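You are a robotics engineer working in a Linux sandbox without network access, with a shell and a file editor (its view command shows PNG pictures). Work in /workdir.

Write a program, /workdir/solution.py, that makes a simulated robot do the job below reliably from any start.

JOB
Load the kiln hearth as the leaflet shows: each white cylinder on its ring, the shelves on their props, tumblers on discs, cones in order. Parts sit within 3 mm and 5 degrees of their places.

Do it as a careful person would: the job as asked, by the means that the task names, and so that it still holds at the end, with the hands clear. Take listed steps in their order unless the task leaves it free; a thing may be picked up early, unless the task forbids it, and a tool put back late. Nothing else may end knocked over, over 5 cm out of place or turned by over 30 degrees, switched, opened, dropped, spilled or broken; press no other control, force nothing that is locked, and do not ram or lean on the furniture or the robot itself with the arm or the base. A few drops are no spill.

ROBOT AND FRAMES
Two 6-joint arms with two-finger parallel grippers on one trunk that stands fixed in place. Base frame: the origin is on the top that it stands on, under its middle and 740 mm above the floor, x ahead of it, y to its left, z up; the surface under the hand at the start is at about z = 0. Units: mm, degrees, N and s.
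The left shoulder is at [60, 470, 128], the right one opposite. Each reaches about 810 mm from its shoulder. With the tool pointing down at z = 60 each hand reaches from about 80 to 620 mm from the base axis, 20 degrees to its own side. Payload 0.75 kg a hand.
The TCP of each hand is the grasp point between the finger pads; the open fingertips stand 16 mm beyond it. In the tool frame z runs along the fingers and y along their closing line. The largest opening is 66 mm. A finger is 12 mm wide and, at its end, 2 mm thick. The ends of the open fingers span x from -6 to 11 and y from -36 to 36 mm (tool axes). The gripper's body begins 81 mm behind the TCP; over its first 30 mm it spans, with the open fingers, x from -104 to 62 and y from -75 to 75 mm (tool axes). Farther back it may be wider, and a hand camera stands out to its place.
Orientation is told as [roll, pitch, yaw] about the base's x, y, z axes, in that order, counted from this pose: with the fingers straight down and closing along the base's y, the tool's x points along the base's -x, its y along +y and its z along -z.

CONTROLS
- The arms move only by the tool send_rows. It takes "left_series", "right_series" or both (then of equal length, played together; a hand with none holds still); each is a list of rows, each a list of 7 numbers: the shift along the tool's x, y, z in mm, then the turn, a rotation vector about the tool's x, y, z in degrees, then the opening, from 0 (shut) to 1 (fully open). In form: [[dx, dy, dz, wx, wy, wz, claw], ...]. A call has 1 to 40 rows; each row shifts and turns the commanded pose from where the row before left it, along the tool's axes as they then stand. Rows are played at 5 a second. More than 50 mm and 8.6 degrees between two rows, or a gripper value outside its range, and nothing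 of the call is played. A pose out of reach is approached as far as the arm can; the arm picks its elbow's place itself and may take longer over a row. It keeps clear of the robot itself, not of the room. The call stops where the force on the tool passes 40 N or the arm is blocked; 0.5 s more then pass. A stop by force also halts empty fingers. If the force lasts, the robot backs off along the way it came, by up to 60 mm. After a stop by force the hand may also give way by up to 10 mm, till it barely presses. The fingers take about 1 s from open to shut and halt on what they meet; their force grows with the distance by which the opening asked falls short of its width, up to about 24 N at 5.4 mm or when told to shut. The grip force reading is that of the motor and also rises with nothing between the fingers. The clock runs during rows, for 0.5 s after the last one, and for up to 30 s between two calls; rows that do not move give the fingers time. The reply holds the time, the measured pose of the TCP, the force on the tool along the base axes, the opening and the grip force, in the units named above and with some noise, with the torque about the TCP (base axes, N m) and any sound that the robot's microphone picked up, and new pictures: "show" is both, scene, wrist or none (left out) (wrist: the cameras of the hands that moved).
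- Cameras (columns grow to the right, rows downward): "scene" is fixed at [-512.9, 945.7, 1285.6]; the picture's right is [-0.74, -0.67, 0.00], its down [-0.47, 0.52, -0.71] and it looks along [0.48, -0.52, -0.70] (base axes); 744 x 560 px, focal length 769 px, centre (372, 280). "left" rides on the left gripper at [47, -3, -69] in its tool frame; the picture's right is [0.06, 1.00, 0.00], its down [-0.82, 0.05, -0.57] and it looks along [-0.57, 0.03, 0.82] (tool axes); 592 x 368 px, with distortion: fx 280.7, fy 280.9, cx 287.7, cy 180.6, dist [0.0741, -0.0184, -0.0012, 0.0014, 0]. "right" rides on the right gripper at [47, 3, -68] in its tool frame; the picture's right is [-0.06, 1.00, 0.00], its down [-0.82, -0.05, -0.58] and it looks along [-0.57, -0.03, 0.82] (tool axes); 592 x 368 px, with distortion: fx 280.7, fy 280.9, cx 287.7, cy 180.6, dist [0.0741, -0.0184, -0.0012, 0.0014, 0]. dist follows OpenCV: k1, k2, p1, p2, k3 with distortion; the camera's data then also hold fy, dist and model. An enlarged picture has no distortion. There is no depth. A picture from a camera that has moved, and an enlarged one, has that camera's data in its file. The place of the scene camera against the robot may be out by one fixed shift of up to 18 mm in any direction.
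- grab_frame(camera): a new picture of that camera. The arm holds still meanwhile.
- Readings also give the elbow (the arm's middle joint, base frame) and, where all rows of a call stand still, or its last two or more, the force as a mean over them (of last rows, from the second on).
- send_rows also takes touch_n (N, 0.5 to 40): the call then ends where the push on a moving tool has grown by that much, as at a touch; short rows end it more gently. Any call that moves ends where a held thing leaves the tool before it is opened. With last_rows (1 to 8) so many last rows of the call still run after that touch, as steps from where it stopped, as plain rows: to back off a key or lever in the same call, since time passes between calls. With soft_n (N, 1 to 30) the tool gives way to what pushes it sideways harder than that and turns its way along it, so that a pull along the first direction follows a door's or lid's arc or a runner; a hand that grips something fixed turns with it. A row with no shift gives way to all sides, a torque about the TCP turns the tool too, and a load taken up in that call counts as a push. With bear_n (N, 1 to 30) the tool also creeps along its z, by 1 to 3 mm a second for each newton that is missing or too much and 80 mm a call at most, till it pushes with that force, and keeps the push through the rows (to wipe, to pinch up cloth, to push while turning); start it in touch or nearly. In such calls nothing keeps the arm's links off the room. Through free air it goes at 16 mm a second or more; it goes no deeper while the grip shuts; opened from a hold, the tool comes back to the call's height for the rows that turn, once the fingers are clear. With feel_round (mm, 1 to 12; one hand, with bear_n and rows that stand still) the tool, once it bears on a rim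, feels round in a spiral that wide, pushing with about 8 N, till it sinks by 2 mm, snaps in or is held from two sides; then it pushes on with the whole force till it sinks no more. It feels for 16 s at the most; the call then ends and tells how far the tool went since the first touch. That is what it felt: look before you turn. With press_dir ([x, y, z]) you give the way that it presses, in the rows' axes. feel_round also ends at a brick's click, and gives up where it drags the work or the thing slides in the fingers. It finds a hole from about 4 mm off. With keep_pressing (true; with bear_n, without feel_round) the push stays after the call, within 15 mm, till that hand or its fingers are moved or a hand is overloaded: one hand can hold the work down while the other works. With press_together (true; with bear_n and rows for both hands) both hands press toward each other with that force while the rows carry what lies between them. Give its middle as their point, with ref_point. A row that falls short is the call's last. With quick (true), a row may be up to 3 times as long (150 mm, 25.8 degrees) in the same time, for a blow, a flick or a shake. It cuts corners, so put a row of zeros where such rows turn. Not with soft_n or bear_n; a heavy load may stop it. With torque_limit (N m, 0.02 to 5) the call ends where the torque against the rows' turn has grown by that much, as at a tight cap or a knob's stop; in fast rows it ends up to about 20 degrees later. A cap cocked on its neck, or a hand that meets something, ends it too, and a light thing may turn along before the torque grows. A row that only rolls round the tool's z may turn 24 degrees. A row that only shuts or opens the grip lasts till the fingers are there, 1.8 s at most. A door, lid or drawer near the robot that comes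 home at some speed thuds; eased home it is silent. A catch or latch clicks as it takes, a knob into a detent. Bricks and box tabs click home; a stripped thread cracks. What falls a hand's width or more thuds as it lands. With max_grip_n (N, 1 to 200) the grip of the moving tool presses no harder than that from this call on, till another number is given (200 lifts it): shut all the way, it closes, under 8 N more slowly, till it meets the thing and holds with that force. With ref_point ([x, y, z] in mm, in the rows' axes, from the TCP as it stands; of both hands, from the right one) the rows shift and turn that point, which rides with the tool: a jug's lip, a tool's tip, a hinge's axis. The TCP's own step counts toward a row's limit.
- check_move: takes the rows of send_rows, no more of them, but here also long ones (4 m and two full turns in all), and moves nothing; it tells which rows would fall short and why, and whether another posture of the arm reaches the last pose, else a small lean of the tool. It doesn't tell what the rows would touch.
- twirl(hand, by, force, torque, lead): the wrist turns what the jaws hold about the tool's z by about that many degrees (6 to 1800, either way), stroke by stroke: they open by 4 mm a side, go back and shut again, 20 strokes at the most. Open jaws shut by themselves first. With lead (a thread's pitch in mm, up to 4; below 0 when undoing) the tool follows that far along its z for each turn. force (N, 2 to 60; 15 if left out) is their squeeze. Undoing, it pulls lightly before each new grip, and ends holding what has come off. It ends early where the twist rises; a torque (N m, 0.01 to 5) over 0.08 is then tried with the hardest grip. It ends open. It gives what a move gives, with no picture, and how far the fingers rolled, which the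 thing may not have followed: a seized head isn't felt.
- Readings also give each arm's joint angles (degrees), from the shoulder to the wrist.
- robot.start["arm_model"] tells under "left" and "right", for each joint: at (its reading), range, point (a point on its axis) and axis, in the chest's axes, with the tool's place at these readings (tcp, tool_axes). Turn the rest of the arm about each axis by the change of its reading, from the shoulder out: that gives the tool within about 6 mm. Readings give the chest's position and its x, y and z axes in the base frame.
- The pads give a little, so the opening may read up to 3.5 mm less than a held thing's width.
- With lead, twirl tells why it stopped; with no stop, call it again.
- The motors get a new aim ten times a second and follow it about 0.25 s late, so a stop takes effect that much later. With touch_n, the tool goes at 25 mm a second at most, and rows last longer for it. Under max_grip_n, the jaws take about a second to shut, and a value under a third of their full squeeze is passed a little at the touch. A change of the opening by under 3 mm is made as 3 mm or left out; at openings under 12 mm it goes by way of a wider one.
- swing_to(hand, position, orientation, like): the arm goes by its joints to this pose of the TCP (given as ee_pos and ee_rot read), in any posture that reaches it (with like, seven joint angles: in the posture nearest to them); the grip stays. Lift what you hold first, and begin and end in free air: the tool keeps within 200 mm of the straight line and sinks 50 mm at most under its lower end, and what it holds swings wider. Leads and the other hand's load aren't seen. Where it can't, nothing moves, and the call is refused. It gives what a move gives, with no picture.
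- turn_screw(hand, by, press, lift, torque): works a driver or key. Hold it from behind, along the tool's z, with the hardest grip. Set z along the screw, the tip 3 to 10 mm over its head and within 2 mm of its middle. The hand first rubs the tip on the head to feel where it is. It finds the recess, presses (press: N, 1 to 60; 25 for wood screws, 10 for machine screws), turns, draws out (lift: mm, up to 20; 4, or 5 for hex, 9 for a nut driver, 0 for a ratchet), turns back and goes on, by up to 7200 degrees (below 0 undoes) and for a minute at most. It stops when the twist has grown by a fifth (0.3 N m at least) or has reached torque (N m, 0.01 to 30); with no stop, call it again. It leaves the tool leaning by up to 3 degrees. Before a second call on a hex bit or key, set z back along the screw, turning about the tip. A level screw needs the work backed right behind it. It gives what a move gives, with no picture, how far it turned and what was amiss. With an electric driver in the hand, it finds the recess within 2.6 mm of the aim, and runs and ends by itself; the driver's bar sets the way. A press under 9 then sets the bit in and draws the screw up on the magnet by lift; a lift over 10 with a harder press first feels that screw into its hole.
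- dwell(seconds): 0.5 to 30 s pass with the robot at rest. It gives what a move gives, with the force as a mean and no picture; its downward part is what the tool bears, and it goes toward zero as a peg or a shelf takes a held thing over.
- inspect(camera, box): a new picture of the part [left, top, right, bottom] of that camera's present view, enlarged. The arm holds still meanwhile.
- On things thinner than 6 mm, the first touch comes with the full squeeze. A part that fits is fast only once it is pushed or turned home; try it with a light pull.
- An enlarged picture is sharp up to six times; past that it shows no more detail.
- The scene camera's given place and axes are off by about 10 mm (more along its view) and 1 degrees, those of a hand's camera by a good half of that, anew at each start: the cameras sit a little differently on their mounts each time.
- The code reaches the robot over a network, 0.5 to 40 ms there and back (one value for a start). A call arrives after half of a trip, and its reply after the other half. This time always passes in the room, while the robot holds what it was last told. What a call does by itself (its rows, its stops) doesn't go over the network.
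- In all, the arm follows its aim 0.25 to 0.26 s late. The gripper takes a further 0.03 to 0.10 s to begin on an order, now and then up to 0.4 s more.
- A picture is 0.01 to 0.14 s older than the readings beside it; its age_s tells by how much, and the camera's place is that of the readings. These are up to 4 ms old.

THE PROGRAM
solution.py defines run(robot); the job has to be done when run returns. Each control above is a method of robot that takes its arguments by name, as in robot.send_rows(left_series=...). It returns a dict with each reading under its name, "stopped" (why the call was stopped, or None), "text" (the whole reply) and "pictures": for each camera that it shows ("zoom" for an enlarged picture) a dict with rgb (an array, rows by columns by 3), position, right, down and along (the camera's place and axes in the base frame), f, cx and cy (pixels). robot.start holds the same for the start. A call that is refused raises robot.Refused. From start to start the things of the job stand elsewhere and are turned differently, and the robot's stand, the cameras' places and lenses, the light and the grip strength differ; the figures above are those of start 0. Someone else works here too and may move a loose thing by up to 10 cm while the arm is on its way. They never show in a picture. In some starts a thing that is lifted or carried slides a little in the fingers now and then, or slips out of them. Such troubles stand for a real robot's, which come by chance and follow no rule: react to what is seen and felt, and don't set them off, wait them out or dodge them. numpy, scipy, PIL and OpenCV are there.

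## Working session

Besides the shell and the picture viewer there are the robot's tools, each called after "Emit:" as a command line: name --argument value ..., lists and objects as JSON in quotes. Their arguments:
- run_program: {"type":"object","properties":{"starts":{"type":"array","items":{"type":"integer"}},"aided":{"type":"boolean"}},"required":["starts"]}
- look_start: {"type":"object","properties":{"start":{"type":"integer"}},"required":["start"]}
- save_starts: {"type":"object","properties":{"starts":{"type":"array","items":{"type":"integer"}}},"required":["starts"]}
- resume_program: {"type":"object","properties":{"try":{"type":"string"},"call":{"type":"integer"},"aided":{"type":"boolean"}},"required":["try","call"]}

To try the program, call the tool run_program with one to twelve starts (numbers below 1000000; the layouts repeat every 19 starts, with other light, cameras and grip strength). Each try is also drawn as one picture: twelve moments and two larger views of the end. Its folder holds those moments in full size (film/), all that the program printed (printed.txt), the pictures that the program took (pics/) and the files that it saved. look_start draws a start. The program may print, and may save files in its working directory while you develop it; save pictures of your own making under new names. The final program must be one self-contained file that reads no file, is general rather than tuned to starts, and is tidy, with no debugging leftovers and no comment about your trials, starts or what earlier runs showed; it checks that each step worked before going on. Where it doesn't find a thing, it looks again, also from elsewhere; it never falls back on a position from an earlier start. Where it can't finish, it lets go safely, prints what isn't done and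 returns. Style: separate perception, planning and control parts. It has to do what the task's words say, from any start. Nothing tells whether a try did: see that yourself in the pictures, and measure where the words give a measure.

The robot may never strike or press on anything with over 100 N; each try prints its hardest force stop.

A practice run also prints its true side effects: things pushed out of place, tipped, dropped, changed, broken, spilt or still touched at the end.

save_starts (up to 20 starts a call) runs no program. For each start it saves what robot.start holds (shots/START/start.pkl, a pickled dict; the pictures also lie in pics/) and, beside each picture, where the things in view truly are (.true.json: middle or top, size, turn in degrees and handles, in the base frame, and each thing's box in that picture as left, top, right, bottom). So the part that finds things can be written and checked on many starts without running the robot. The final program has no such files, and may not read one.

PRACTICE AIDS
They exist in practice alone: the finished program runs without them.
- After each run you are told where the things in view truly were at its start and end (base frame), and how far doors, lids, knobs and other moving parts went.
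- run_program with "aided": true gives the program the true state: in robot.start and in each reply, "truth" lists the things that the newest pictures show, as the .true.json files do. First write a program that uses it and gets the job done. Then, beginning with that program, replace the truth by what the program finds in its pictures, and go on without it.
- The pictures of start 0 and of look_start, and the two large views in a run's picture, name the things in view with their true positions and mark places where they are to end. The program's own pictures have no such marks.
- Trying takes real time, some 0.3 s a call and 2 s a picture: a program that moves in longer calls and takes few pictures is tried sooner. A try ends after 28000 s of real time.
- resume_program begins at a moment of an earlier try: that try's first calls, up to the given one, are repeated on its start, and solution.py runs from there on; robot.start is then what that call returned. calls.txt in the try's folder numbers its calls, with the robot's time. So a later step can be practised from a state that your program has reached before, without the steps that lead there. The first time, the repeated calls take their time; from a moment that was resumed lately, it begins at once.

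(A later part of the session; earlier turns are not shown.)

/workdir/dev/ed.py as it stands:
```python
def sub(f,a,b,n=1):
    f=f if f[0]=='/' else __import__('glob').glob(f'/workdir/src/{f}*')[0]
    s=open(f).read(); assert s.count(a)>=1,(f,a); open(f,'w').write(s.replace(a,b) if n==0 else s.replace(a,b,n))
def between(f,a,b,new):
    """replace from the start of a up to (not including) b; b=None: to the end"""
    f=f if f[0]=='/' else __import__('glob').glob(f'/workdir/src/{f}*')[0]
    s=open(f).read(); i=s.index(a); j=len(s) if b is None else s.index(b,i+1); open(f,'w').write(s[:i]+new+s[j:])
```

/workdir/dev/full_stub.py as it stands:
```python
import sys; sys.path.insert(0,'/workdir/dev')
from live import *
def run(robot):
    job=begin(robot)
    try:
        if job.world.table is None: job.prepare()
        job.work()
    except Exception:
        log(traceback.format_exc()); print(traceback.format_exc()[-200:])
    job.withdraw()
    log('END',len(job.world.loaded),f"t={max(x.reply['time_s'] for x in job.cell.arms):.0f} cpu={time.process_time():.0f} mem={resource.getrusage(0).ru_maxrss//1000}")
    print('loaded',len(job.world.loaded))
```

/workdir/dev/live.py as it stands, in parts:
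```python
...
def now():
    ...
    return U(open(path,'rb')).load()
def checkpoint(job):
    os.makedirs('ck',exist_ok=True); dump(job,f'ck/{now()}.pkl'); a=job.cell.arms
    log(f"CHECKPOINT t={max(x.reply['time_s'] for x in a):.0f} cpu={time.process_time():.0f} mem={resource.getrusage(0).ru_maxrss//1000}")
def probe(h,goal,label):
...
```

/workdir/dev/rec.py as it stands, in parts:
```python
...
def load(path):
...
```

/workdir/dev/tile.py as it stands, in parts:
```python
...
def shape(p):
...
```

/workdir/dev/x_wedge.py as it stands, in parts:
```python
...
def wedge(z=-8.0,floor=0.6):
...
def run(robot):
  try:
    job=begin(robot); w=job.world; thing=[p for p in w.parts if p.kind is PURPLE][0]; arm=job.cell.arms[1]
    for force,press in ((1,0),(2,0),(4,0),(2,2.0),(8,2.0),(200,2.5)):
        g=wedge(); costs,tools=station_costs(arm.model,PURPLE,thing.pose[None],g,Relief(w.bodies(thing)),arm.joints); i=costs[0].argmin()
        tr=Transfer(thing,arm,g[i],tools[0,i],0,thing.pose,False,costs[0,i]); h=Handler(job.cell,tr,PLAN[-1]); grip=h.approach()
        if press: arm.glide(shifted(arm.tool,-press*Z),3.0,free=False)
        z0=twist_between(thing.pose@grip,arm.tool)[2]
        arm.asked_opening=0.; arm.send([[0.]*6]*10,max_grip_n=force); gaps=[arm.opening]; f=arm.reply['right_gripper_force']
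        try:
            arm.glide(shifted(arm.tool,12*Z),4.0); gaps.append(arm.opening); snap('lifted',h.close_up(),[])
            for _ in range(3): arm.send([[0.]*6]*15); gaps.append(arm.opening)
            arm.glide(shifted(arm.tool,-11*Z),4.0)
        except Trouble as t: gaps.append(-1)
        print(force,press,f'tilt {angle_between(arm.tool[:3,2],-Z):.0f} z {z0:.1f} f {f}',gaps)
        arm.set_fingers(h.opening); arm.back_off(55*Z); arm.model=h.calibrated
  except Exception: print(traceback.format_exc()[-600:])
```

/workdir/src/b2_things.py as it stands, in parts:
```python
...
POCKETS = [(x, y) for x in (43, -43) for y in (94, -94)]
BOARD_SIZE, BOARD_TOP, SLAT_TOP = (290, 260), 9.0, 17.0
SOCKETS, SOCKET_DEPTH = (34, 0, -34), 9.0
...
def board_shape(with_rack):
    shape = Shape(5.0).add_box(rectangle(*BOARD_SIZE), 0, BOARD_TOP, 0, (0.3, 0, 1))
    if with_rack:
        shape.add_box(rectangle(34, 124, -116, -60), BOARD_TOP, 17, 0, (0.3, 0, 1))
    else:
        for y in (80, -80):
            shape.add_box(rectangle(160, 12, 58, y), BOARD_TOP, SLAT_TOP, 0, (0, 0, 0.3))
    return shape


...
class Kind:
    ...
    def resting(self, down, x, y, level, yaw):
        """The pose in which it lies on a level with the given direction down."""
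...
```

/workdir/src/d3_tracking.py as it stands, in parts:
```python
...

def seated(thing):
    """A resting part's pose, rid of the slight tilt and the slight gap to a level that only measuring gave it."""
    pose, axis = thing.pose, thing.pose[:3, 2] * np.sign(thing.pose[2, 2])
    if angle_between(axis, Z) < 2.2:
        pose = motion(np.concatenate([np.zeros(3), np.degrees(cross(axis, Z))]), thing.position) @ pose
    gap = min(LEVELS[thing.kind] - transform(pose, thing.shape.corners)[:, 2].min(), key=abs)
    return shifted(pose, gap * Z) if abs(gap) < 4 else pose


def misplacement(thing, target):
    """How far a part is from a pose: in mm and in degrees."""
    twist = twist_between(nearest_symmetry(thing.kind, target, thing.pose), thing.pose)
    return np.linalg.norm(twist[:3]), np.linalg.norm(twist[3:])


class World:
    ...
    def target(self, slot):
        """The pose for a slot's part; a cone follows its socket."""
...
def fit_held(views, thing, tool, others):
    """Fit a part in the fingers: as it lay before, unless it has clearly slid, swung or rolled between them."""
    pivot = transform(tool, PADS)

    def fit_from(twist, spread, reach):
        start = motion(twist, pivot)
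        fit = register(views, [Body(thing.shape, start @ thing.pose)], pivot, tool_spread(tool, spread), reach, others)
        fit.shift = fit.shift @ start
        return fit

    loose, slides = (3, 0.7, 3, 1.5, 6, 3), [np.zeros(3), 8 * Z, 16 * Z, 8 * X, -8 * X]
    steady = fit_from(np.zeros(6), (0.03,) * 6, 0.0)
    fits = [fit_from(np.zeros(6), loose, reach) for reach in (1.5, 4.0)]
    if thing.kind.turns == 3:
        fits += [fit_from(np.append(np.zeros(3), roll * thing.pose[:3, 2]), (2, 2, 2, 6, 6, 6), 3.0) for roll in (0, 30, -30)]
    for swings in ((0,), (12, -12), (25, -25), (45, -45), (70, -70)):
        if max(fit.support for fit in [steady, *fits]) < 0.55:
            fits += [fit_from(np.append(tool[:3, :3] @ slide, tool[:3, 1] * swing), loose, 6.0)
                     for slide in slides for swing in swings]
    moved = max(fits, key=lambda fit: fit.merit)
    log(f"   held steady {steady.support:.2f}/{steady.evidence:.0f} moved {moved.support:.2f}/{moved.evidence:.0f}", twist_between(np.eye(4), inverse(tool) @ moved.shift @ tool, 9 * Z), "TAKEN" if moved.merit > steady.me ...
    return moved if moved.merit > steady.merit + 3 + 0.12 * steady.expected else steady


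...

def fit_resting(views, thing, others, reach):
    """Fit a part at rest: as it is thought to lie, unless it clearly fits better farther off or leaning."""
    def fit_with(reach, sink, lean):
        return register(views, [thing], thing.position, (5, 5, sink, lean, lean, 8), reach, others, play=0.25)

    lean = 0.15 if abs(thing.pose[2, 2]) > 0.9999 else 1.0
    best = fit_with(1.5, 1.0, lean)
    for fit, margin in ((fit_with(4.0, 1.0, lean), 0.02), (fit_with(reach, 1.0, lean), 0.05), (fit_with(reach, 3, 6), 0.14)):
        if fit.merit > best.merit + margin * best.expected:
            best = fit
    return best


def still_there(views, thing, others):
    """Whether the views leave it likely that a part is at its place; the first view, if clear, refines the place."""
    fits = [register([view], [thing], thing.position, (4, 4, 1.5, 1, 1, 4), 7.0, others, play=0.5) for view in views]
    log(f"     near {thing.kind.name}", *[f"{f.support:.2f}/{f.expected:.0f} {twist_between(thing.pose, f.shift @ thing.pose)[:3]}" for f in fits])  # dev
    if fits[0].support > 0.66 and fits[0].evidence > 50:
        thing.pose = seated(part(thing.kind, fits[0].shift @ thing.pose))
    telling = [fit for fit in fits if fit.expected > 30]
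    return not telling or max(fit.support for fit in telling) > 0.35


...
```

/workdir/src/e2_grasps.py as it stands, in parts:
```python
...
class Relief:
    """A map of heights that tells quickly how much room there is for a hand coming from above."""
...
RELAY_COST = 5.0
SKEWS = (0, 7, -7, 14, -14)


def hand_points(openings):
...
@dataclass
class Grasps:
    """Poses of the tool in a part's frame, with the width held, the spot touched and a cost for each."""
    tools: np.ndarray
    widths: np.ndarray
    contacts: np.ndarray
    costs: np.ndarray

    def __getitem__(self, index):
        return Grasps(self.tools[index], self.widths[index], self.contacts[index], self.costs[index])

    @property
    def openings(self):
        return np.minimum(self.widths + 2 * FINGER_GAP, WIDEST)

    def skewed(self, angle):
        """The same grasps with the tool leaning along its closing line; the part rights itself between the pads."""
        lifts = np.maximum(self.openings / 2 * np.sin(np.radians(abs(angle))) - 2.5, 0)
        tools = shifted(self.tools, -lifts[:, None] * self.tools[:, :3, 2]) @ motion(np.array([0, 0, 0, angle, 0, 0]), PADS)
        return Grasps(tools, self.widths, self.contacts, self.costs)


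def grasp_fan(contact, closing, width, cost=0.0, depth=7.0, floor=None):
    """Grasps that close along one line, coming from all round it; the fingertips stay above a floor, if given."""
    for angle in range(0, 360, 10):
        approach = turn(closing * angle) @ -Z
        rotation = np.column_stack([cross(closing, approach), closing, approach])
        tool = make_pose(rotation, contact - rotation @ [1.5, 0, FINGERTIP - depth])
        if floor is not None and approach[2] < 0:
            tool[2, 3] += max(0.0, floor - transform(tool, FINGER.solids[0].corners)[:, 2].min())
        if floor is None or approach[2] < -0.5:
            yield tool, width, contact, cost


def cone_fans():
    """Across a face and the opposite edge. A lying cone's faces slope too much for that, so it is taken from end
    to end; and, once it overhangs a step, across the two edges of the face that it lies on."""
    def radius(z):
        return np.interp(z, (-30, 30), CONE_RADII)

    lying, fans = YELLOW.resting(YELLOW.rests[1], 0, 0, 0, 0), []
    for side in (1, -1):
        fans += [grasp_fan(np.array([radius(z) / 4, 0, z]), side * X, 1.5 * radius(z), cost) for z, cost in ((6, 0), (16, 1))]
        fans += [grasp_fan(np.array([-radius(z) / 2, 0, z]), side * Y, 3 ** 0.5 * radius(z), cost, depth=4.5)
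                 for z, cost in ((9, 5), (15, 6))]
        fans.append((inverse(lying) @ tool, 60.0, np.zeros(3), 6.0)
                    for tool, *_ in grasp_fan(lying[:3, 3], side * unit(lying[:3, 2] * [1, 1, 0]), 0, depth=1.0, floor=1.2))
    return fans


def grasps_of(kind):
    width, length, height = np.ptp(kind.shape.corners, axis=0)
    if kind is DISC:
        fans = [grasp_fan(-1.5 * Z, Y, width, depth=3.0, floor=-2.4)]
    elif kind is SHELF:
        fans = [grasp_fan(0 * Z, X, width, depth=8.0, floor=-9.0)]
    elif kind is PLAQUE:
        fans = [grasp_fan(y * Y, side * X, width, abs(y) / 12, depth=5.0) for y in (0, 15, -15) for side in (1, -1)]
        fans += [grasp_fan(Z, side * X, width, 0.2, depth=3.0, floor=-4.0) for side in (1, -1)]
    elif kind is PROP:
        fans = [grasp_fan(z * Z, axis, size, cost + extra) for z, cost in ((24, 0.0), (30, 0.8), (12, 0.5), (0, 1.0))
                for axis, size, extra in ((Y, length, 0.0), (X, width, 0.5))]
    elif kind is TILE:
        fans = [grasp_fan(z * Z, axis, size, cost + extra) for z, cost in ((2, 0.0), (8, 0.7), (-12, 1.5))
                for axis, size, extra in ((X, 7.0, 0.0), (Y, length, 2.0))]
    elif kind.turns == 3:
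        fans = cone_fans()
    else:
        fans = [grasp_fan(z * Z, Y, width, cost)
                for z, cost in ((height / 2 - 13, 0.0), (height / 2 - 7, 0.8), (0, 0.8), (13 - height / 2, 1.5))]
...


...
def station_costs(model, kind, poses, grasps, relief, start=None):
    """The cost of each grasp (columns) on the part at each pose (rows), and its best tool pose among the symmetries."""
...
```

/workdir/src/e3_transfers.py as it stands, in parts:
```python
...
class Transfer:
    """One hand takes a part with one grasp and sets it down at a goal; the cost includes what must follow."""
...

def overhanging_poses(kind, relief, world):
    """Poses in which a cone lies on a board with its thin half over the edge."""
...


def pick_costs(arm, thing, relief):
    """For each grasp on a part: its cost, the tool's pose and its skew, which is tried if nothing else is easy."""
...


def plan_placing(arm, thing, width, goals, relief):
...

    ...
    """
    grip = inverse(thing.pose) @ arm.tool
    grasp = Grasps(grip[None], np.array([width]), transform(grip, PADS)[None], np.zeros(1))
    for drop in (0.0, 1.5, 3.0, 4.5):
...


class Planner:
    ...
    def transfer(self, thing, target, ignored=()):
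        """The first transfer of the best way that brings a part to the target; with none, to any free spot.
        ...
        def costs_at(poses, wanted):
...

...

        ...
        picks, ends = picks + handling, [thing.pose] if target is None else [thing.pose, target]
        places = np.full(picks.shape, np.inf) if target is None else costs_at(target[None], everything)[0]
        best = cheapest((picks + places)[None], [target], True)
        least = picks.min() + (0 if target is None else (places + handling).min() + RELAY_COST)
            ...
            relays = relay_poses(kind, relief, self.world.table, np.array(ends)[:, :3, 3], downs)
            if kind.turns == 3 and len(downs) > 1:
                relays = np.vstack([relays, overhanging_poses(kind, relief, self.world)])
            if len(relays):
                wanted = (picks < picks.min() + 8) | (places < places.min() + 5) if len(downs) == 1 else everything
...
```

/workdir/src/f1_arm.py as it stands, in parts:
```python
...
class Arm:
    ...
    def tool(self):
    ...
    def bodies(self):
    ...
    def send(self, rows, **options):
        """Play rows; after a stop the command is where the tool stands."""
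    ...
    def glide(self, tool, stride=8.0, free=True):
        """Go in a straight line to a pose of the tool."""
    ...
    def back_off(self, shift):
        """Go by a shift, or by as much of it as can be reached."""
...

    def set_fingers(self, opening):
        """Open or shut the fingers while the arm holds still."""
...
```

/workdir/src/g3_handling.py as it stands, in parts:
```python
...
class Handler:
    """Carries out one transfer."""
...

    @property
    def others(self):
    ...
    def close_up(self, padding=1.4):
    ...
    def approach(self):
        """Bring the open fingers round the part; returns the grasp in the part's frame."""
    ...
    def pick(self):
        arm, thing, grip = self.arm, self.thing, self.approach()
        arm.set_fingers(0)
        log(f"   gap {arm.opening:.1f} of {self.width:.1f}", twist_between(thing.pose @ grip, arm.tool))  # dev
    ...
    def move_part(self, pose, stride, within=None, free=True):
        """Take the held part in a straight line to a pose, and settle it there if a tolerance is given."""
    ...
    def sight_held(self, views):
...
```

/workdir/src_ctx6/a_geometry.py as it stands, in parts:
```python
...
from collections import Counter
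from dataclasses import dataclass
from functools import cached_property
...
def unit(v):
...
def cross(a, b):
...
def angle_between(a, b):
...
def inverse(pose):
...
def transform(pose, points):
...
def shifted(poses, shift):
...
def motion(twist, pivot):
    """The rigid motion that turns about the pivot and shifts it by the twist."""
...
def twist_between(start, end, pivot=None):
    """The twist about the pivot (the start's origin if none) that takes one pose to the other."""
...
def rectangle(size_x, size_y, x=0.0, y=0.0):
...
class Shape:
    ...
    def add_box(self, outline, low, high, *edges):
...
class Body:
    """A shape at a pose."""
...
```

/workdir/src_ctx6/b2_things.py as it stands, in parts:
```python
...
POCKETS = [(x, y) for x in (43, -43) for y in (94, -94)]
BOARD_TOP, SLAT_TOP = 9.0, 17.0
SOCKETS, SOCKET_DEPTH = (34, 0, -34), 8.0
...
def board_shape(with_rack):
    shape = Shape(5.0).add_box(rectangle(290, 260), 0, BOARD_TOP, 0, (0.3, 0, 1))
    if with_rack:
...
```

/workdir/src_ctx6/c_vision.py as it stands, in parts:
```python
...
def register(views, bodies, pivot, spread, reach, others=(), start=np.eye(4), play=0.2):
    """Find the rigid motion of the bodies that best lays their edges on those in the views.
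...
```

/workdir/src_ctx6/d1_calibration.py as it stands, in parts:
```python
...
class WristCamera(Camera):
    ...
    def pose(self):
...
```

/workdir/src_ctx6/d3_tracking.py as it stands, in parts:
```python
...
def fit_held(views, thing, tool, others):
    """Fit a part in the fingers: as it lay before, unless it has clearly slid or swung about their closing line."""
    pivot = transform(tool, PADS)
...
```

View /workdir/pics/m.png

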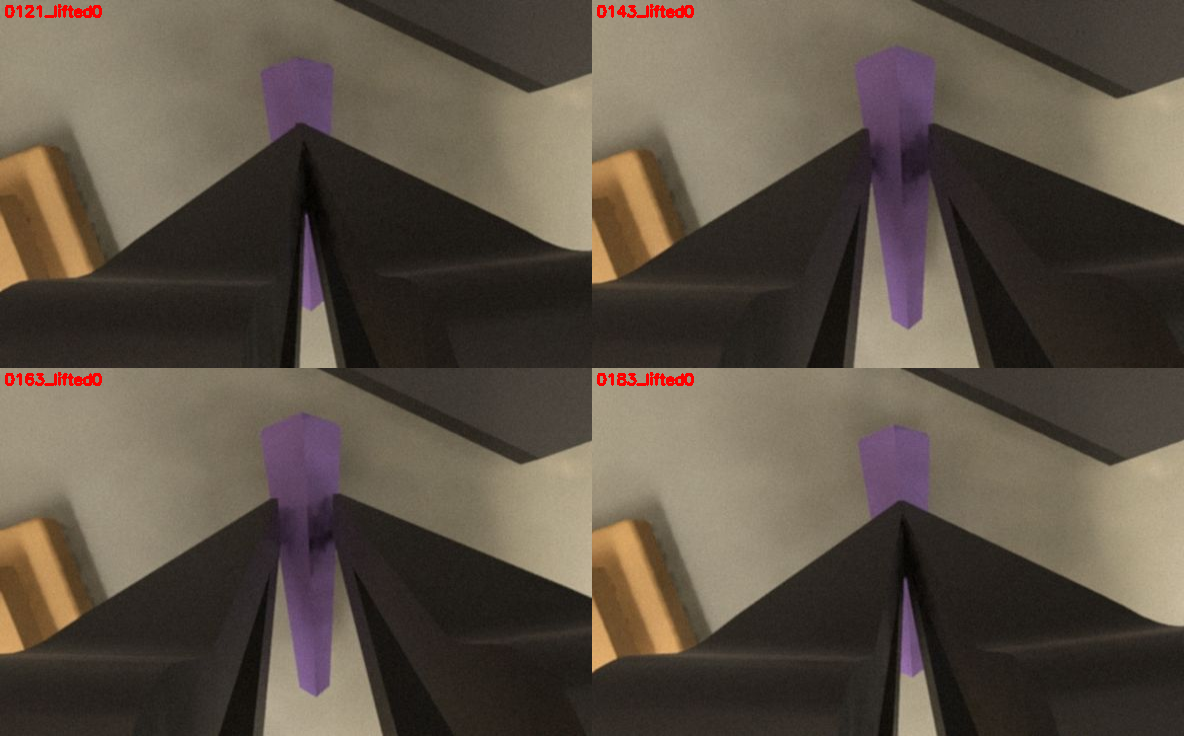

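```bash
cd /workdir; python - <<'EOF'
s=open('dev/x_wedge.py').read()
i=s.index('    for force,press in'); 
s=s[:i]+'''    for force,floor in ((5,1.2),(8,1.2),(12,1.2),(4,2.5),(6,3.5),(3,1.5),(16,1.2)):
        g=wedge(floor=floor); costs,tools=station_costs(arm.model,PURPLE,thing.pose[None],g,Relief(w.bodies(thing)),arm.joints)
        costs=costs[0]+100*(angle_between(tools[0,:,:3,2],thing.pose[:3,2]*-1)>55); i=costs.argmin()
        tr=Transfer(thing,arm,g[i],tools[0,i],0,thing.pose,False,costs[i]); h=Handler(job.cell,tr,PLAN[-1]); grip=h.approach()
        z0=twist_between(thing.pose@grip,arm.tool)[2]; t0=arm.reply['time_s']
        arm.asked_opening=0.; arm.send([[0.]*6]*3,max_grip_n=force); gaps=[round(arm.reply['time_s']-t0,1),arm.opening]; f=arm.reply['right_gripper_force']; home=arm.tool; rest=thing.pose; h.grip=inverse(rest)@home; tw=[]
        try:
            arm.glide(shifted(home,40*Z),9.0); gaps.append(arm.opening); h.sight_held(h.close_up()); tw.append(twist_between(np.eye(4),inverse(h.grip)@inverse(rest)@home,9*Z))
            up=shifted(home,70*Z+60*Y)@motion(np.array([0,0,0,0,-35,0.]),PADS)
            arm.glide(up,28.); gaps.append(arm.opening); arm.send([[0.]*6]*40); gaps.append(arm.opening)
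            arm.glide(shifted(home,40*Z),28.0); gaps.append(arm.opening); ft=h.sight_held(h.close_up()); tw.append(twist_between(np.eye(4),inverse(h.grip)@inverse(rest)@home,9*Z)); tw.append(round(ft.support,2))
            h.move_part(shifted(rest,3*Z),6.0,0.8); h.move_part(shifted(rest,0.5*Z),3.0,free=False)
        except Trouble as t: gaps.append(str(t)[-50:])
        print(force,floor,f'tilt {angle_between(arm.tool[:3,2],-Z):.0f} z {z0:.1f} f {f}',gaps,*[np.round(t,1) for t in tw])
        thing.pose=rest; arm.set_fingers(h.opening); arm.back_off(55*Z); arm.model=h.calibrated
  except Exception: print(traceback.format_exc()[-300:])
'''
open('dev/x_wedge2.py','w').write(s)
EOF
cp dev/x_wedge2.py solution.py
```

```text
(no output)
```

Emit:
resume_program --try "023_start24" --call 108

```text
start 24: the program ran to its end; ended at 390 s after 156 calls; force stops 0; side effects: none; picture: runs/026_start24/film.png
truly, at the start (base frame, mm): kiln hearth middle [340.0, 27.0, 23.0], turned -92.0 degrees; shelf prop middle [168.0, 243.0, 13.0], turned -117.0 degrees; shelf prop middle [272.0, 420.0, 47.0], turned 76.0 degrees; shelf prop middle [198.0, 537.0, 38.0], turned 162.0 degrees; shelf prop middle [298.0, 225.0, 47.0], turned 4.0 degrees; narrow porcelain cylinder middle [163.0, -167.0, 18.0], turned 88.0 degrees; medium porcelain cylinder middle [638.0, -259.0, 27.0], turned -88.0 degrees; wide porcelain cylinder middle [390.0, -154.0, 33.0], turned 0.0 degrees; kiln shelf middle [462.0, 325.0, 22.0], turned -90.0 degrees; firing disc middle [288.0, -216.0, 13.0], turned 31.0 degrees; dipped tumbler middle [567.0, -250.0, 26.0], turned -62.0 degrees; kiln shelf middle [372.0, 325.0, 22.0], turned -90.0 degrees; firing disc middle [442.0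, -352.0, 13.0], turned 57.0 degrees; dipped tumbler middle [382.0, -262.0, 35.0], turned -90.0 degrees; cone plaque middle [96.0, -194.0, 7.0], turned -119.0 degrees; witness cone middle [411.0, -207.0, 39.0], turned 145.0 degrees
truly, at the end (base frame, mm): kiln hearth middle [340.0, 27.0, 23.0], turned -92.0 degrees; shelf prop middle [168.0, 243.0, 13.0], turned -117.0 degrees; shelf prop middle [272.0, 420.0, 47.0], turned 76.0 degrees; shelf prop middle [198.0, 537.0, 38.0], turned 162.0 degrees; shelf prop middle [298.0, 225.0, 47.0], turned 4.0 degrees; narrow porcelain cylinder middle [163.0, -167.0, 18.0], turned 88.0 degrees; medium porcelain cylinder middle [638.0, -259.0, 27.0], turned -88.0 degrees; wide porcelain cylinder middle [390.0, -154.0, 33.0], turned 0.0 degrees; kiln shelf middle [462.0, 325.0, 22.0], turned -90.0 degrees; firing disc middle [288.0, -216.0, 13.0], turned 31.0 degrees; dipped tumbler middle [567.0, -250.0, 26.0], turned -62.0 degrees; kiln shelf middle [372.0, 325.0, 22.0], turned -90.0 degrees; firing disc middle [442.0, -352.0, 13.0], turned 57.0 degrees; dipped tumbler middle [382.0, -262.0, 35.0], turned -90.0 degrees; cone plaque middle [96.0, -194.0, 7.0], turned -119.0 degrees; witness cone middle [411.0, -207.0, 39.0], turned 145.0 degrees
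5 1.2 tilt 40 z 0.7 f 8.5 [2.2, 10.7, 10.7, 10.7, 10.7, 10.4] [ 0.2 -0.3  0.1 -0.2  0.   0. ] [ 0.2 -0.3  0.1 -0.2  0.   0. ] 0.7
8 1.2 tilt 40 z 0.5 f 7.8 [1.9, 11.5, 11.5, 11.5, 11.5, 11.5] [ 0. -0.  0. -0.  0.  0.] [ 0. -0.  0. -0.  0.  0.] 0.6
12 1.2 tilt 40 z -0.1 f 10.9 [1.9, 11.5, 11.5, 11.5, 11.1, 11.1] [-0.2  0.6  0.1  0.2  0.1  0.4] [-0.1  0.6  0.1  0.2  0.1  0.4] 0.7
4 2.5 tilt 41 z -0.4 f 2.3 [1.9, 11.5, 11.5, 11.5, 10.7, 10.7] [-0.2  1.2  0.   0.4 -0.2  0. ] [-0.2  1.2  0.   0.4 -0.2  0. ] 0.7
6 3.5 tilt 39 z 0.7 f 9.7 [2.3, 8.1, 8.1, 8.1, 7.8, 7.8] [-0.4 -0.3  0.   0.   1.2  0.2] [-0.4 -0.3  0.   0.   1.2  0.2] 0.6
3 1.5 tilt 40 z -0.9 f 2.2 [2.1, 12.6, 12.6, 12.6, 12.6, 12.6] [-0.2  0.5  0.   0.   0.4  0. ] [-0.2  0.5  0.   0.   0.4  0. ] 0.7
16 1.2 tilt 40 z -0.4 f 12.7 [1.5, 11.8, 'e tool; the commanded pose is now the measured one']
```

```bash
cd /workdir/dev; python - <<'EOF'
from ed import *
between('e2','def cone_fans','def grasps_of','''def cone_fans():
    """Across a face and the opposite edge; or, to lift it from lying, low on its two sloping faces."""
    def radius(z):
        return np.interp(z, (-30, 30), CONE_RADII)

    lying, fans = YELLOW.resting(YELLOW.rests[1], 0, 0, 0, 0), []
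    for side in (1, -1):
        fans += [grasp_fan(np.array([radius(z) / 4, 0, z]), side * X, 1.5 * radius(z), cost) for z, cost in ((6, 0), (16, 1))]
        for z, cost in ((-8, 6), (0, 8), (-15, 9)):
            contact = transform(lying, np.array([-radius(z) / 2, 0, z]))
            fans.append([(inverse(lying) @ tool, 3 ** 0.5 * radius(z) - 2, z * Z, cost, GENTLE)
                         for tool, *_ in grasp_fan(contact, side * Y, 0, depth=0.0, floor=1.8)])
    return fans


''')
sub('e2','yield tool, width, contact, cost','yield tool, width, contact, cost, FIRM')
sub('e2','''SKEWS = (0, 7, -7, 14, -14)
''','''SKEWS = (0, 7, -7, 14, -14)
FIRM, GENTLE = 200.0, 4.5   # limits of the grip force in N; a firm grip would squeeze sloping faces out of the fingers
''')
between('e2','class Grasps','    @property','''class Grasps:
    """Poses of the tool in a part's frame, with the width held, the spot touched, a cost and a force for each."""
    tools: np.ndarray
    widths: np.ndarray
    contacts: np.ndarray
    costs: np.ndarray
    forces: np.ndarray

    def __getitem__(self, index):
        return Grasps(*(column[index] for column in vars(self).values()))

''')
sub('e2','return Grasps(tools, self.widths, self.contacts, self.costs)','return replace(self, tools=tools)')
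sub('a_','from dataclasses import dataclass','from dataclasses import dataclass, replace')
between('e3','def overhanging_poses','def pick_costs','')
sub('e3','''            if kind.turns == 3 and len(downs) > 1:
                relays = np.vstack([relays, overhanging_poses(kind, relief, self.world)])
''','')
sub('b2','BOARD_SIZE, BOARD_TOP, SLAT_TOP = (290, 260), 9.0, 17.0','BOARD_TOP, SLAT_TOP = 9.0, 17.0')
sub('b2','add_box(rectangle(*BOARD_SIZE), 0, BOARD_TOP','add_box(rectangle(290, 260), 0, BOARD_TOP')
sub('e3','transform(grip, PADS)[None], np.zeros(1))','transform(grip, PADS)[None], np.zeros(1), np.array([FIRM]))')
sub('e3','''        places = np.full(picks.shape, np.inf) if target is None else costs_at(target[None], everything)[0]
''','''        firm = everything & (grasps.forces == FIRM)
        places = np.full(picks.shape, np.inf) if target is None else costs_at(target[None], firm)[0]
''')
sub('d3','''    if thing.kind.turns == 3:
        fits += [fit_from(np.append(np.zeros(3), roll * thing.pose[:3, 2]), (2, 2, 2, 6, 6, 6), 3.0) for roll in (0, 30, -30)]
''','')
sub('d3','slid, swung or rolled between them','slid or swung about their closing line')
between('f1','    def set_fingers',None,'''    def set_fingers(self, opening, force=FIRM):
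        """Open or shut the fingers while the arm holds still."""
        self.asked_opening = float(np.clip(opening, 0, WIDEST))
        self.send([[0.0] * 6] * 3, max_grip_n=float(force))
''')
sub('g3','arm.set_fingers(0)','arm.set_fingers(0, self.transfer.grasp.forces)')
EOF
(python p1.py 1 5 > /tmp/a.txt 2>&1 &) ; python p1.py 12 0; sleep 8; cat /tmp/a.txt
```

```text
12 3s [352  10] plaque:R21/15s-7; yellow cone:R10/40->[250, -210, 12]; yellow cone:R40/24->[340, -270, 39]
0 7s [371  50] front left prop:L10/17->[270, 360, 22]
1 5s [ 292 -113] front right prop:L10/11->[200, 110, 46]; yellow cone:R40/22->[340, -460, 39]
5 8s [350  26] narrow cylinder:R15/18->[160, -250, 18]; front left prop:L9/17->[150, 230, 13]; plaque:R17/30s-14->[270, -200, 16]; purple cone:R40/25->[230, -190, 39]
```

```bash
cd /workdir/dev; python - <<'EOF'
from ed import *
between('d3','def seated','def misplacement','''def seated(thing, slight=2.2):
    """A resting part's pose, rid of the slight tilt and the slight gap to a level that only measuring gave it."""
    pose, axis = thing.pose, thing.pose[:3, 2] * np.sign(thing.pose[2, 2])
    if angle_between(axis, Z) < slight:
        pose = motion(np.append(np.zeros(3), unit(cross(axis, Z)) * angle_between(axis, Z)), thing.position) @ pose
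    gap = min(LEVELS[thing.kind] - transform(pose, thing.shape.corners)[:, 2].min(), key=abs)
    return shifted(pose, gap * Z) if abs(gap) < 4.6 else pose


''')
between('d3','def fit_resting','def still_there','''def fit_resting(views, thing, others, reach):
    """Fit a part at rest: as it is thought to lie, unless it fits as well upright, or clearly better otherwise."""
    def fit_from(pose, reach, sink, lean):
        fit = register(views, [Body(thing.shape, pose)], thing.position, (5, 5, sink, lean, lean, 8), reach, others, play=0.25)
        fit.shift = fit.shift @ pose @ inverse(thing.pose)
        return fit

    tilt = angle_between(thing.pose[:3, 2] * np.sign(thing.pose[2, 2]), Z)
    lean = 0.15 if tilt < 0.5 else 1.0
    best = fit_from(thing.pose, 1.5, 1.0, lean)
    trials = [(thing.pose, 4.0, 1.0, lean, 0.02), (thing.pose, reach, 1.0, lean, 0.05), (thing.pose, reach, 3.0, 6.0, 0.14)]
    if 0.5 < tilt < 15:
        trials.append((seated(thing, 15), reach, 1.0, 0.15, -0.02))
    for *start, margin in trials:
        fit = fit_from(*start)
        if fit.merit > best.merit + margin * best.expected:
            best = fit
    return best


''')
sub('/workdir/dev/live.py','''def checkpoint(job):
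''','''def checkpoint(job):
    if now()>ST.get('cap',2100) or len(job.planner.failures)>12: raise RuntimeError('dev cap')
''')
EOF
cd ..; cp dev/full_stub.py solution.py
```

```text
(no output)
```

Emit:
run_program --starts '[43,40,39,50]'

```text
start 43: the program ran to its end; ended at 1404 s after 1247 calls; force stops 0; side effects: none; picture: runs/027_start43/film.png
truly, at the start (base frame, mm): kiln hearth middle [340.0, 27.0, 23.0], turned -92.0 degrees; shelf prop middle [168.0, 243.0, 13.0], turned -117.0 degrees; shelf prop middle [272.0, 420.0, 47.0], turned 76.0 degrees; shelf prop middle [199.0, 537.0, 38.0], turned 162.0 degrees; shelf prop middle [298.0, 225.0, 47.0], turned 4.0 degrees; narrow porcelain cylinder middle [163.0, -167.0, 18.0], turned 88.0 degrees; medium porcelain cylinder middle [638.0, -260.0, 27.0], turned -88.0 degrees; wide porcelain cylinder middle [390.0, -154.0, 33.0], turned 0.0 degrees; kiln shelf middle [462.0, 325.0, 22.0], turned -90.0 degrees; firing disc middle [288.0, -216.0, 13.0], turned 31.0 degrees; dipped tumbler middle [567.0, -251.0, 26.0], turned -62.0 degrees; kiln shelf middle [372.0, 325.0, 22.0], turned -90.0 degrees; firing disc middle [442.0, -352.0, 13.0], turned 57.0 degrees; dipped tumbler middle [382.0, -262.0, 35.0], turned -90.0 degrees; cone plaque middle [96.0, -194.0, 7.0], turned -119.0 degrees; witness cone middle [411.0, -207.0, 39.0], turned 145.0 degrees
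truly, at the end (base frame, mm): kiln hearth middle [340.0, 27.0, 23.0], turned -92.0 degrees; shelf prop middle [316.0, 121.0, 79.0], turned 88.0 degrees; shelf prop middle [394.0, -70.0, 79.0], turned 88.0 degrees; shelf prop middle [400.0, 118.0, 79.0], turned -92.0 degrees; shelf prop middle [308.0, -65.0, 79.0], turned 88.0 degrees; narrow porcelain cylinder middle [313.0, 67.0, 76.0], turned -87.0 degrees; medium porcelain cylinder middle [311.0, -6.0, 73.0], turned -23.0 degrees; wide porcelain cylinder middle [397.0, 25.0, 70.0], turned -17.0 degrees; kiln shelf middle [312.0, 28.0, 121.0], turned -92.0 degrees; firing disc middle [395.0, -30.0, 130.0], turned -55.0 degrees; dipped tumbler middle [400.0, 80.0, 160.0], turned -83.0 degrees; kiln shelf middle [398.0, 25.0, 121.0], turned 88.0 degrees; firing disc middle [399.0, 79.0, 130.0], turned 4.0 degrees; dipped tumbler middle [397.0, -29.0, 160.0], turned 7.0 degrees; cone plaque middle [311.0, 68.0, 133.0], turned -91.0 degrees; witness cone middle [310.0, 100.0, 161.0], turned 148.0 degrees
>ST.get('cap',2100) or len(job.planner.failures)>12: raise RuntimeError('dev cap')
                                                                 ^^^^^^^^^^^^^^^^^^^^^^^^^^^^^
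RuntimeError: dev cap

loaded 17

start 40: the program ran to its end; ended at 1231 s after 1163 calls; force stops 0; side effects: none; picture: runs/027_start40/film.png
truly, at the start (base frame, mm): kiln hearth middle [357.0, 36.0, 23.0], turned -92.0 degrees; shelf prop middle [168.0, 314.0, 38.0], turned -113.0 degrees; shelf prop middle [199.0, 129.0, 38.0], turned -17.0 degrees; shelf prop middle [200.0, 349.0, 38.0], turned -180.0 degrees; shelf prop middle [272.0, 274.0, 47.0], turned 83.0 degrees; narrow porcelain cylinder middle [583.0, -307.0, 30.0], turned -55.0 degrees; medium porcelain cylinder middle [425.0, -347.0, 36.0], turned -169.0 degrees; wide porcelain cylinder middle [312.0, -257.0, 33.0], turned -157.0 degrees; kiln shelf middle [462.0, 325.0, 22.0], turned -90.0 degrees; firing disc middle [305.0, -177.0, 13.0], turned -90.0 degrees; dipped tumbler middle [392.0, -182.0, 35.0], turned -49.0 degrees; kiln shelf middle [372.0, 325.0, 22.0], turned -90.0 degrees; firing disc middle [260.0, -434.0, 4.0], turned -120.0 degrees; dipped tumbler middle [382.0, -262.0, 35.0], turned -90.0 degrees; cone plaque middle [147.0, -183.0, 7.0], turned -130.0 degrees; witness cone middle [150.0, -314.0, 30.0], turned 62.0 degrees
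truly, at the end (base frame, mm): kiln hearth middle [357.0, 36.0, 23.0], turned -92.0 degrees; shelf prop middle [333.0, 130.0, 79.0], turned -92.0 degrees; shelf prop middle [326.0, -56.0, 79.0], turned 88.0 degrees; shelf prop middle [418.0, 128.0, 79.0], turned 88.0 degrees; shelf prop middle [412.0, -59.0, 79.0], turned 88.0 degrees; narrow porcelain cylinder middle [331.0, 77.0, 76.0], turned -16.0 degrees; medium porcelain cylinder middle [329.0, 2.0, 73.0], turned -180.0 degrees; wide porcelain cylinder middle [415.0, 34.0, 70.0], turned 111.0 degrees; kiln shelf middle [331.0, 37.0, 121.0], turned -92.0 degrees; firing disc middle [414.0, -20.0, 130.0], turned 169.0 degrees; dipped tumbler middle [418.0, 89.0, 160.0], turned -1.0 degrees; kiln shelf middle [415.0, 34.0, 121.0], turned -92.0 degrees; firing disc middle [417.0, 90.0, 130.0], turned 74.0 degrees; dipped tumbler middle [413.0, -21.0, 160.0], turned -4.0 degrees; cone plaque middle [331.0, 79.0, 133.0], turned -92.0 degrees; witness cone middle [334.0, 113.0, 161.0], turned -93.0 degrees
loaded 18

start 39: the program ran to its end; ended at 1100 s after 1010 calls; force stops 0; side effects: none; picture: runs/027_start39/film.png
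truly, at the start (base frame, mm): kiln hearth middle [280.0, -113.0, 23.0], turned -93.0 degrees; shelf prop middle [249.0, 270.0, 47.0], turned -126.0 degrees; shelf prop middle [102.0, 160.0, 38.0], turned -15.0 degrees; shelf prop middle [181.0, 171.0, 47.0], turned -72.0 degrees; shelf prop middle [94.0, 255.0, 38.0], turned 10.0 degrees; medium porcelain cylinder middle [592.0, -568.0, 27.0], turned 4.0 degrees; wide porcelain cylinder middle [255.0, -451.0, 33.0], turned 5.0 degrees; kiln shelf middle [412.0, 175.0, 22.0], turned -90.0 degrees; firing disc middle [62.0, -321.0, 4.0], turned -156.0 degrees; dipped tumbler middle [344.0, -351.0, 35.0], turned -169.0 degrees; kiln shelf middle [322.0, 175.0, 22.0], turned -90.0 degrees; firing disc middle [501.0, -464.0, 4.0], turned 176.0 degrees; dipped tumbler middle [332.0, -412.0, 35.0], turned -90.0 degrees; cone plaque middle [253.0, -347.0, 16.0], turned -66.0 degrees; witness cone middle [361.0, -587.0, 2.0], turned -175.0 degrees; witness cone middle [454.0, -611.0, 30.0], turned -170.0 degrees
truly, at the end (base frame, mm): kiln hearth middle [280.0, -113.0, 23.0], turned -93.0 degrees; shelf prop middle [247.0, -204.0, 79.0], turned -93.0 degrees; shelf prop middle [257.0, -17.0, 79.0], turned 87.0 degrees; shelf prop middle [333.0, -209.0, 79.0], turned -94.0 degrees; shelf prop middle [344.0, -21.0, 79.0], turned 87.0 degrees; narrow porcelain cylinder middle [255.0, -71.0, 76.0], turned 155.0 degrees; medium porcelain cylinder middle [250.0, -146.0, 73.0], turned 136.0 degrees; wide porcelain cylinder middle [338.0, -116.0, 70.0], turned -54.0 degrees; kiln shelf middle [339.0, -117.0, 121.0], turned -93.0 degrees; firing disc middle [335.0, -171.0, 130.0], turned 56.0 degrees; dipped tumbler middle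 [341.0, -61.0, 160.0], turned -178.0 degrees; kiln shelf middle [253.0, -110.0, 121.0], turned 87.0 degrees; firing disc middle [341.0, -61.0, 130.0], turned -88.0 degrees; dipped tumbler middle [335.0, -171.0, 160.0], turned -68.0 degrees; cone plaque middle [252.0, -69.0, 133.0], turned -92.0 degrees; witness cone middle [256.0, -36.0, 161.0], turned -93.0 degrees
loaded 18

start 50: the program ran to its end; ended at 1199 s after 1106 calls; force stops 0; side effects: none; picture: runs/027_start50/film.png
truly, at the start (base frame, mm): kiln hearth middle [341.0, 12.0, 23.0], turned -91.0 degrees; shelf prop middle [263.0, 452.0, 47.0], turned -45.0 degrees; shelf prop middle [281.0, 296.0, 47.0], turned 73.0 degrees; shelf prop middle [165.0, 154.0, 38.0], turned 52.0 degrees; shelf prop middle [161.0, 369.0, 38.0], turned -140.0 degrees; narrow porcelain cylinder middle [405.0, -358.0, 39.0], turned -171.0 degrees; medium porcelain cylinder middle [443.0, -238.0, 36.0], turned 168.0 degrees; wide porcelain cylinder middle [562.0, -410.0, 24.0], turned 110.0 degrees; kiln shelf middle [462.0, 325.0, 22.0], turned -90.0 degrees; firing disc middle [524.0, -260.0, 9.0], turned -96.0 degrees; dipped tumbler middle [196.0, -249.0, 30.0], turned 104.0 degrees; kiln shelf middle [372.0, 325.0, 22.0], turned -90.0 degrees; firing disc middle [283.0, -189.0, 13.0], turned -9.0 degrees; dipped tumbler middle [382.0, -262.0, 35.0], turned -90.0 degrees; cone plaque middle [92.0, -244.0, 7.0], turned -83.0 degrees; witness cone middle [170.0, -175.0, 2.0], turned 103.0 degrees
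truly, at the end (base frame, mm): kiln hearth middle [341.0, 12.0, 23.0], turned -91.0 degrees; shelf prop middle [400.0, 105.0, 79.0], turned 89.0 degrees; shelf prop middle [397.0, -84.0, 79.0], turned 89.0 degrees; shelf prop middle [311.0, -81.0, 79.0], turned 89.0 degrees; shelf prop middle [314.0, 107.0, 79.0], turned -91.0 degrees; narrow porcelain cylinder middle [314.0, 52.0, 76.0], turned -174.0 degrees; medium porcelain cylinder middle [312.0, -22.0, 73.0], turned 117.0 degrees; wide porcelain cylinder middle [399.0, 11.0, 70.0], turned 155.0 degrees; kiln shelf middle [313.0, 12.0, 121.0], turned -91.0 degrees; firing disc middle [400.0, 65.0, 130.0], turned -44.0 degrees; dipped tumbler middle [400.0, 65.0, 160.0], turned 0.0 degrees; kiln shelf middle [399.0, 12.0, 121.0], turned -91.0 degrees; firing disc middle [398.0, -44.0, 130.0], turned 55.0 degrees; dipped tumbler middle [398.0, -43.0, 160.0], turned -104.0 degrees; cone plaque middle [314.0, 52.0, 133.0], turned -91.0 degrees; witness cone middle [175.0, -164.0, 2.0], turned 106.0 degrees
>ST.get('cap',2100) or len(job.planner.failures)>12: raise RuntimeError('dev cap')
                                                                 ^^^^^^^^^^^^^^^^^^^^^^^^^^^^^
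RuntimeError: dev cap

loaded 15
```

```bash
cd /workdir; N=1900 python dev/sum.py 027
```

```text
027_start39 |107 ncyli R40=0.9/0.0 |140 wcyli R10=0.2/0.0 |179 mcyli R10=1.5/0.0 |223 rrprop R40=0.4/0.3 |262 frprop L10 relay . |293 frprop R20=0.1/0.1 |330 rlprop L20 .=0.9/0.0 |390 flprop L30=0.5/0.2 |436 rshel L40=0.9/0.0 |478 fshel L30=1.0/0.1 |514 ldisc R10=0.6/0.0 |552 rdisc R40=0.6/0.0 |586 gtumb R10=0.6/0.0 |625 btumb R0=1.8/0.0 |665 btumb R0=0.8/0.0 |696 plaq R0=0.3/0.1 |733 tile R0 <737 yellow cone is no longer where it was> |753 tile R20 .=1.1/0.1 |810 ycone R40 c22 relay . |840 ycone R10 .=0.6/0.5 |915 pcone R0=1.2/0.3 |955 pcone R20=1.1/0.1 <1010 END 18 t=1100 cpu=89 mem=384> 

027_start40 |195 ncyli R30=0.2/0.0 |235 wcyli R30=1.9/0.0 |275 wcyli L10=2.1/0.0 |313 wcyli L10=0.5/0.0 |351 mcyli R10=1.0/0.0 |390 rrprop L30=0.4/0.1 |434 frprop L20=0.8/0.2 |472 rlprop L10 .=0.4/0.2 |529 flprop L0=0.7/0.3 |578 rshel L20=0.3/0.1 |619 fshel L10=1.0/0.1 |657 ldisc R40 <664 disc is not where it should be> |680 ldisc R40 <696 right arm stopped: held thing left tool> |712 ldisc R40=0.7/0.0 |756 rdisc R20=0.8/0.0 |796 gtumb R50=0.6/0.0 |837 btumb R30 .=0.3/0.0 |889 plaq R20 c13 relay . |922 plaq R30=1.4/0.1 |959 tile R10=1.3/0.2 |997 ycone R40=0.9/0.4 |1054 pcone R30=0.4/1.2 |1103 pcone R30=0.5/0.4 <1163 END 18 t=1231 cpu=97 mem=514> 

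027_start43 |109 ncyli R9 c19 relay . |141 ncyli R40=0.5/0.0 |178 wcyli R20=0.4/0.0 |216 mcyli R20=0.6/0.0 |256 rrprop L30=0.8/0.1 |299 frprop L20=1.0/0.0 |340 rlprop L20 .=0.6/0.1 |395 flprop L10 c16 relay . |418 flprop L40 .=0.8/0.2 |485 rshel L20=0.4/0.1 |525 fshel L10=0.6/0.2 |557 ldisc R37=1.2/0.0 |595 rdisc R20=1.3/0.0 |632 gtumb R40=0.6/0.0 |673 btumb R20=1.0/0.0 |713 plaq R17s-14 c30 relay . |743 plaq R20=0.9/0.1 |779 tile R10=0.9/0.4 |818 ycone R40=0.9/0.6 |864 pcone R30=0.3/0.1 |908 pcone R40 c24 relay <919 right arm stopped: held thing left tool> |935 pcone R40 c26 relay <947 right arm stopped: held thing left tool> |963 pcone R40 c27 relay <977 right arm stopped: held thing left tool> |993 pcone R40 c28 relay <1006 right arm stopped: held thing left tool> |1022 pcone R40 c28 relay <1033 right arm stopped: held thing left tool> |1049 pcone R40 c28 relay <1060 right arm stopped: held thing left tool> |1076 pcone R40 c29 relay <1089 right arm stopped: held thing left tool> |1105 pcone R40 c30 relay <1117 right arm stopped: held thing left tool> |1133 pcone R40 c31 relay <1145 right arm stopped: held thing left tool> |1161 pcone R40 c31 relay <1172 right arm stopped: held thing left tool> |1188 pcone R40 c33 relay <1199 right arm stopped: held thing left tool> |1215 pcone R40 c35 relay <1226 right arm stopped: held thing left tool> |1242 pcone R40 c36 relay <1245 right arm stopped: a row fell short> !!     if now()>ST.get('cap',2100) or len(job.planner.failures)>12: raise RuntimeError('dev cap') !! RuntimeError: dev cap <1247 END 17 t=1404 cpu=107 mem=410> 

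027_start50 |107 ncyli R20=0.2/0.0 |144 wcyli R20=0.9/0.0 |184 mcyli R10=0.6/0.0 |221 rrprop L40=0.2/0.1 |258 frprop L30=0.6/0.1 |293 rlprop L10=1.1/0.1 |333 flprop L20=1.0/0.0 |381 rshel L20=1.4/0.0 <422 NOTE no transfer> |437 fshel L10=0.7/0.0 |469 ldisc R31=0.3/0.0 |510 rdisc R10=0.2/0.0 |546 gtumb R23=1.8/0.0 |586 gtumb L20=0.4/0.0 |623 btumb R20=1.6/0.0 |660 plaq R21s-7 c15=1.2/0.5 |698 tile R10=0.4/1.0 |733 ycone R10 c41 relay <747 right arm stopped: held thing left tool> |763 ycone R1 c42 relay <777 right arm stopped: held thing left tool> |793 ycone R20 c42 relay <807 right arm stopped: held thing left tool> |823 ycone R10 c43 relay <835 right arm stopped: held thing left tool> |851 ycone R1 c44 relay <864 right arm stopped: held thing left tool> |881 ycone R10 c44 relay <892 right arm stopped: held thing left tool> |908 ycone R1 c44 relay <922 right arm stopped: held thing left tool> |938 ycone R1 c45 relay <951 right arm stopped: held thing left tool> |967 ycone R20 c45 relay <978 right arm stopped: held thing left tool> |994 ycone R20 c45 relay <1008 right arm stopped: held thing left tool> |1024 ycone R20 c46 relay <1034 right arm stopped: held thing left tool> |1050 ycone R1 c47 relay <1061 right arm stopped: held thing left tool> |1077 ycone R1 c47 relay <1090 right arm stopped: held thing left tool> !!     if now()>ST.get('cap',2100) or len(job.planner.failures)>12: raise RuntimeError('dev cap') !! RuntimeError: dev cap <1106 END 15 t=1199 cpu=101 mem=412> 
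```

```bash
cd /workdir; python - <<'EOF'
import sys; sys.path.insert(0,'dev')
import rec
for run,lo,hi in (('027_start43',908,1000),('027_start50',733,830),('027_start39',810,830)):
    C=rec.load(f'runs/{run}/calls.pkl'); print(run, 'firm force', [r['right_gripper_force'] for n,k,r in C if k.get('max_grip_n')==200 and 'right_series' in k and k['right_series'][0][6]==0][:4])
    for n in range(lo,hi):
        name,kw,r=C[n]
        if kw.get('max_grip_n',200)<100:
            p=C[n-1][2]; print(' ',n,f"dt {r['time_s']-p['time_s']:.1f}",r['right_ee_pos'][2],r['right_finger_gap'],r['right_gripper_force'],'->',[(C[m][2].get('right_ee_pos',[0]*3)[2],C[m][2].get('right_finger_gap'),(C[m][2].get('stopped') or '')[:17]) for m in range(n+2,n+4)])
EOF
python dev/show.py 027_start43 'gap|closed|at grasp|held' 908 990 | cut -c1-120;python dev/show.py 027_start50 'gap|closed|at grasp|held' 733 800 | cut -c1-120
```

```text
027_start43 firm force [32.7, 33.1, 32.8, 33.4]
  917 dt 2.0 12.6 9.4 12.9 -> [(37.4, 0.0, 'stopped in row 4 '), (95.1, 0.0, '')]
  945 dt 1.9 13.6 9.4 3.6 -> [(35.8, 0.0, 'stopped in row 4 '), (91.6, 0.0, '')]
  975 dt 1.9 13.0 7.3 26.9 -> [(35.0, 0.0, 'stopped in row 4 '), (90.0, 0.0, '')]
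027_start50 firm force [32.8, 33.0, 32.8, 33.0]
  745 dt 1.7 19.6 12.7 3.9 -> [(39.4, 0.0, 'stopped in row 4 '), (96.8, 0.0, '')]
  775 dt 2.4 18.4 12.6 5.1 -> [(37.4, 0.0, 'stopped in row 4 '), (93.5, 0.0, '')]
  805 dt 2.4 23.1 8.4 20.0 -> [(49.9, 0.0, 'stopped in row 5 '), (105.9, 0.0, '')]
027_start39 firm force [30.1, 30.1, 29.9, 29.9]
  822 dt 2.4 21.6 10.4 5.4 -> [(77.8, 10.4, ''), (0, None, '')]
[916] at grasp [0.2 0.5 -0.1 0.2 0.1 -0.1]
[917] gap 9.4 of 11.9 [0.5 0.5 -0.1 0.2 0.1 0]
[918] closed [-0.1 0 0.1 -0.2 0 0.1] sup 0.75 ev 60
left_finger_gap: 66.0
right_finger_gap: 0.0
stopped in row 4 (right hand): the held thing left the tool; the commanded pose is now the measured one
[919] TROUBLE the right arm stopped: stopped in row 4 (right hand): the held thing left the tool; the commanded pose is 
[944] at grasp [-0.1 0.6 0.9 0.1 0.1 0.1]
[945] gap 9.4 of 11.9 [0.2 0.5 1.1 0.1 0.1 0.1]
[946] closed [-0.1 0 0.1 0.1 0 0.0] sup 0.76 ev 62
left_finger_gap: 66.0
right_finger_gap: 0.0
stopped in row 4 (right hand): the held thing left the tool; the commanded pose is now the measured one
[947] TROUBLE the right arm stopped: stopped in row 4 (right hand): the held thing left the tool; the commanded pose is 
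[974] at grasp [0 -0.1 0 0.2 0.1 0.1]
[975] gap 7.3 of 10.4 [0 -0.1 0.4 0 -0.2 0.0]
[976] closed [0 -0.3 0.3 0.1 0 0] sup 0.72 ev 56
left_finger_gap: 66.0
right_finger_gap: 0.0
stopped in row 4 (right hand): the held thing left the tool; the commanded pose is now the measured one
[977] TROUBLE the right arm stopped: stopped in row 4 (right hand): the held thing left the tool; the commanded pose is 
[744] at grasp [-0.2 -0.5 -0.3 -0.2 0.1 0]
[745] gap 12.7 of 11.9 [0 -0.1 -0.3 -0.1 0 -0.1]
[746] closed [-0.2 -0.3 0.1 -0.1 0.1 0.1] sup 0.85 ev 66
left_finger_gap: 51.7
right_finger_gap: 0.0
stopped in row 4 (right hand): the held thing left the tool; the commanded pose is now the measured one
[747] TROUBLE the right arm stopped: stopped in row 4 (right hand): the held thing left the tool; the commanded pose is 
[774] at grasp [-0.1 -0.4 -0.3 0 0.2 0]
[775] gap 12.6 of 11.9 [0.1 -0.1 0.1 0.1 0.2 0.1]
[776] closed [-0.4 0.5 0.1 0 0.2 -0.3] sup 0.87 ev 69
left_finger_gap: 51.7
right_finger_gap: 0.0
stopped in row 4 (right hand): the held thing left the tool; the commanded pose is now the measured one
[777] TROUBLE the right arm stopped: stopped in row 4 (right hand): the held thing left the tool; the commanded pose is 
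```

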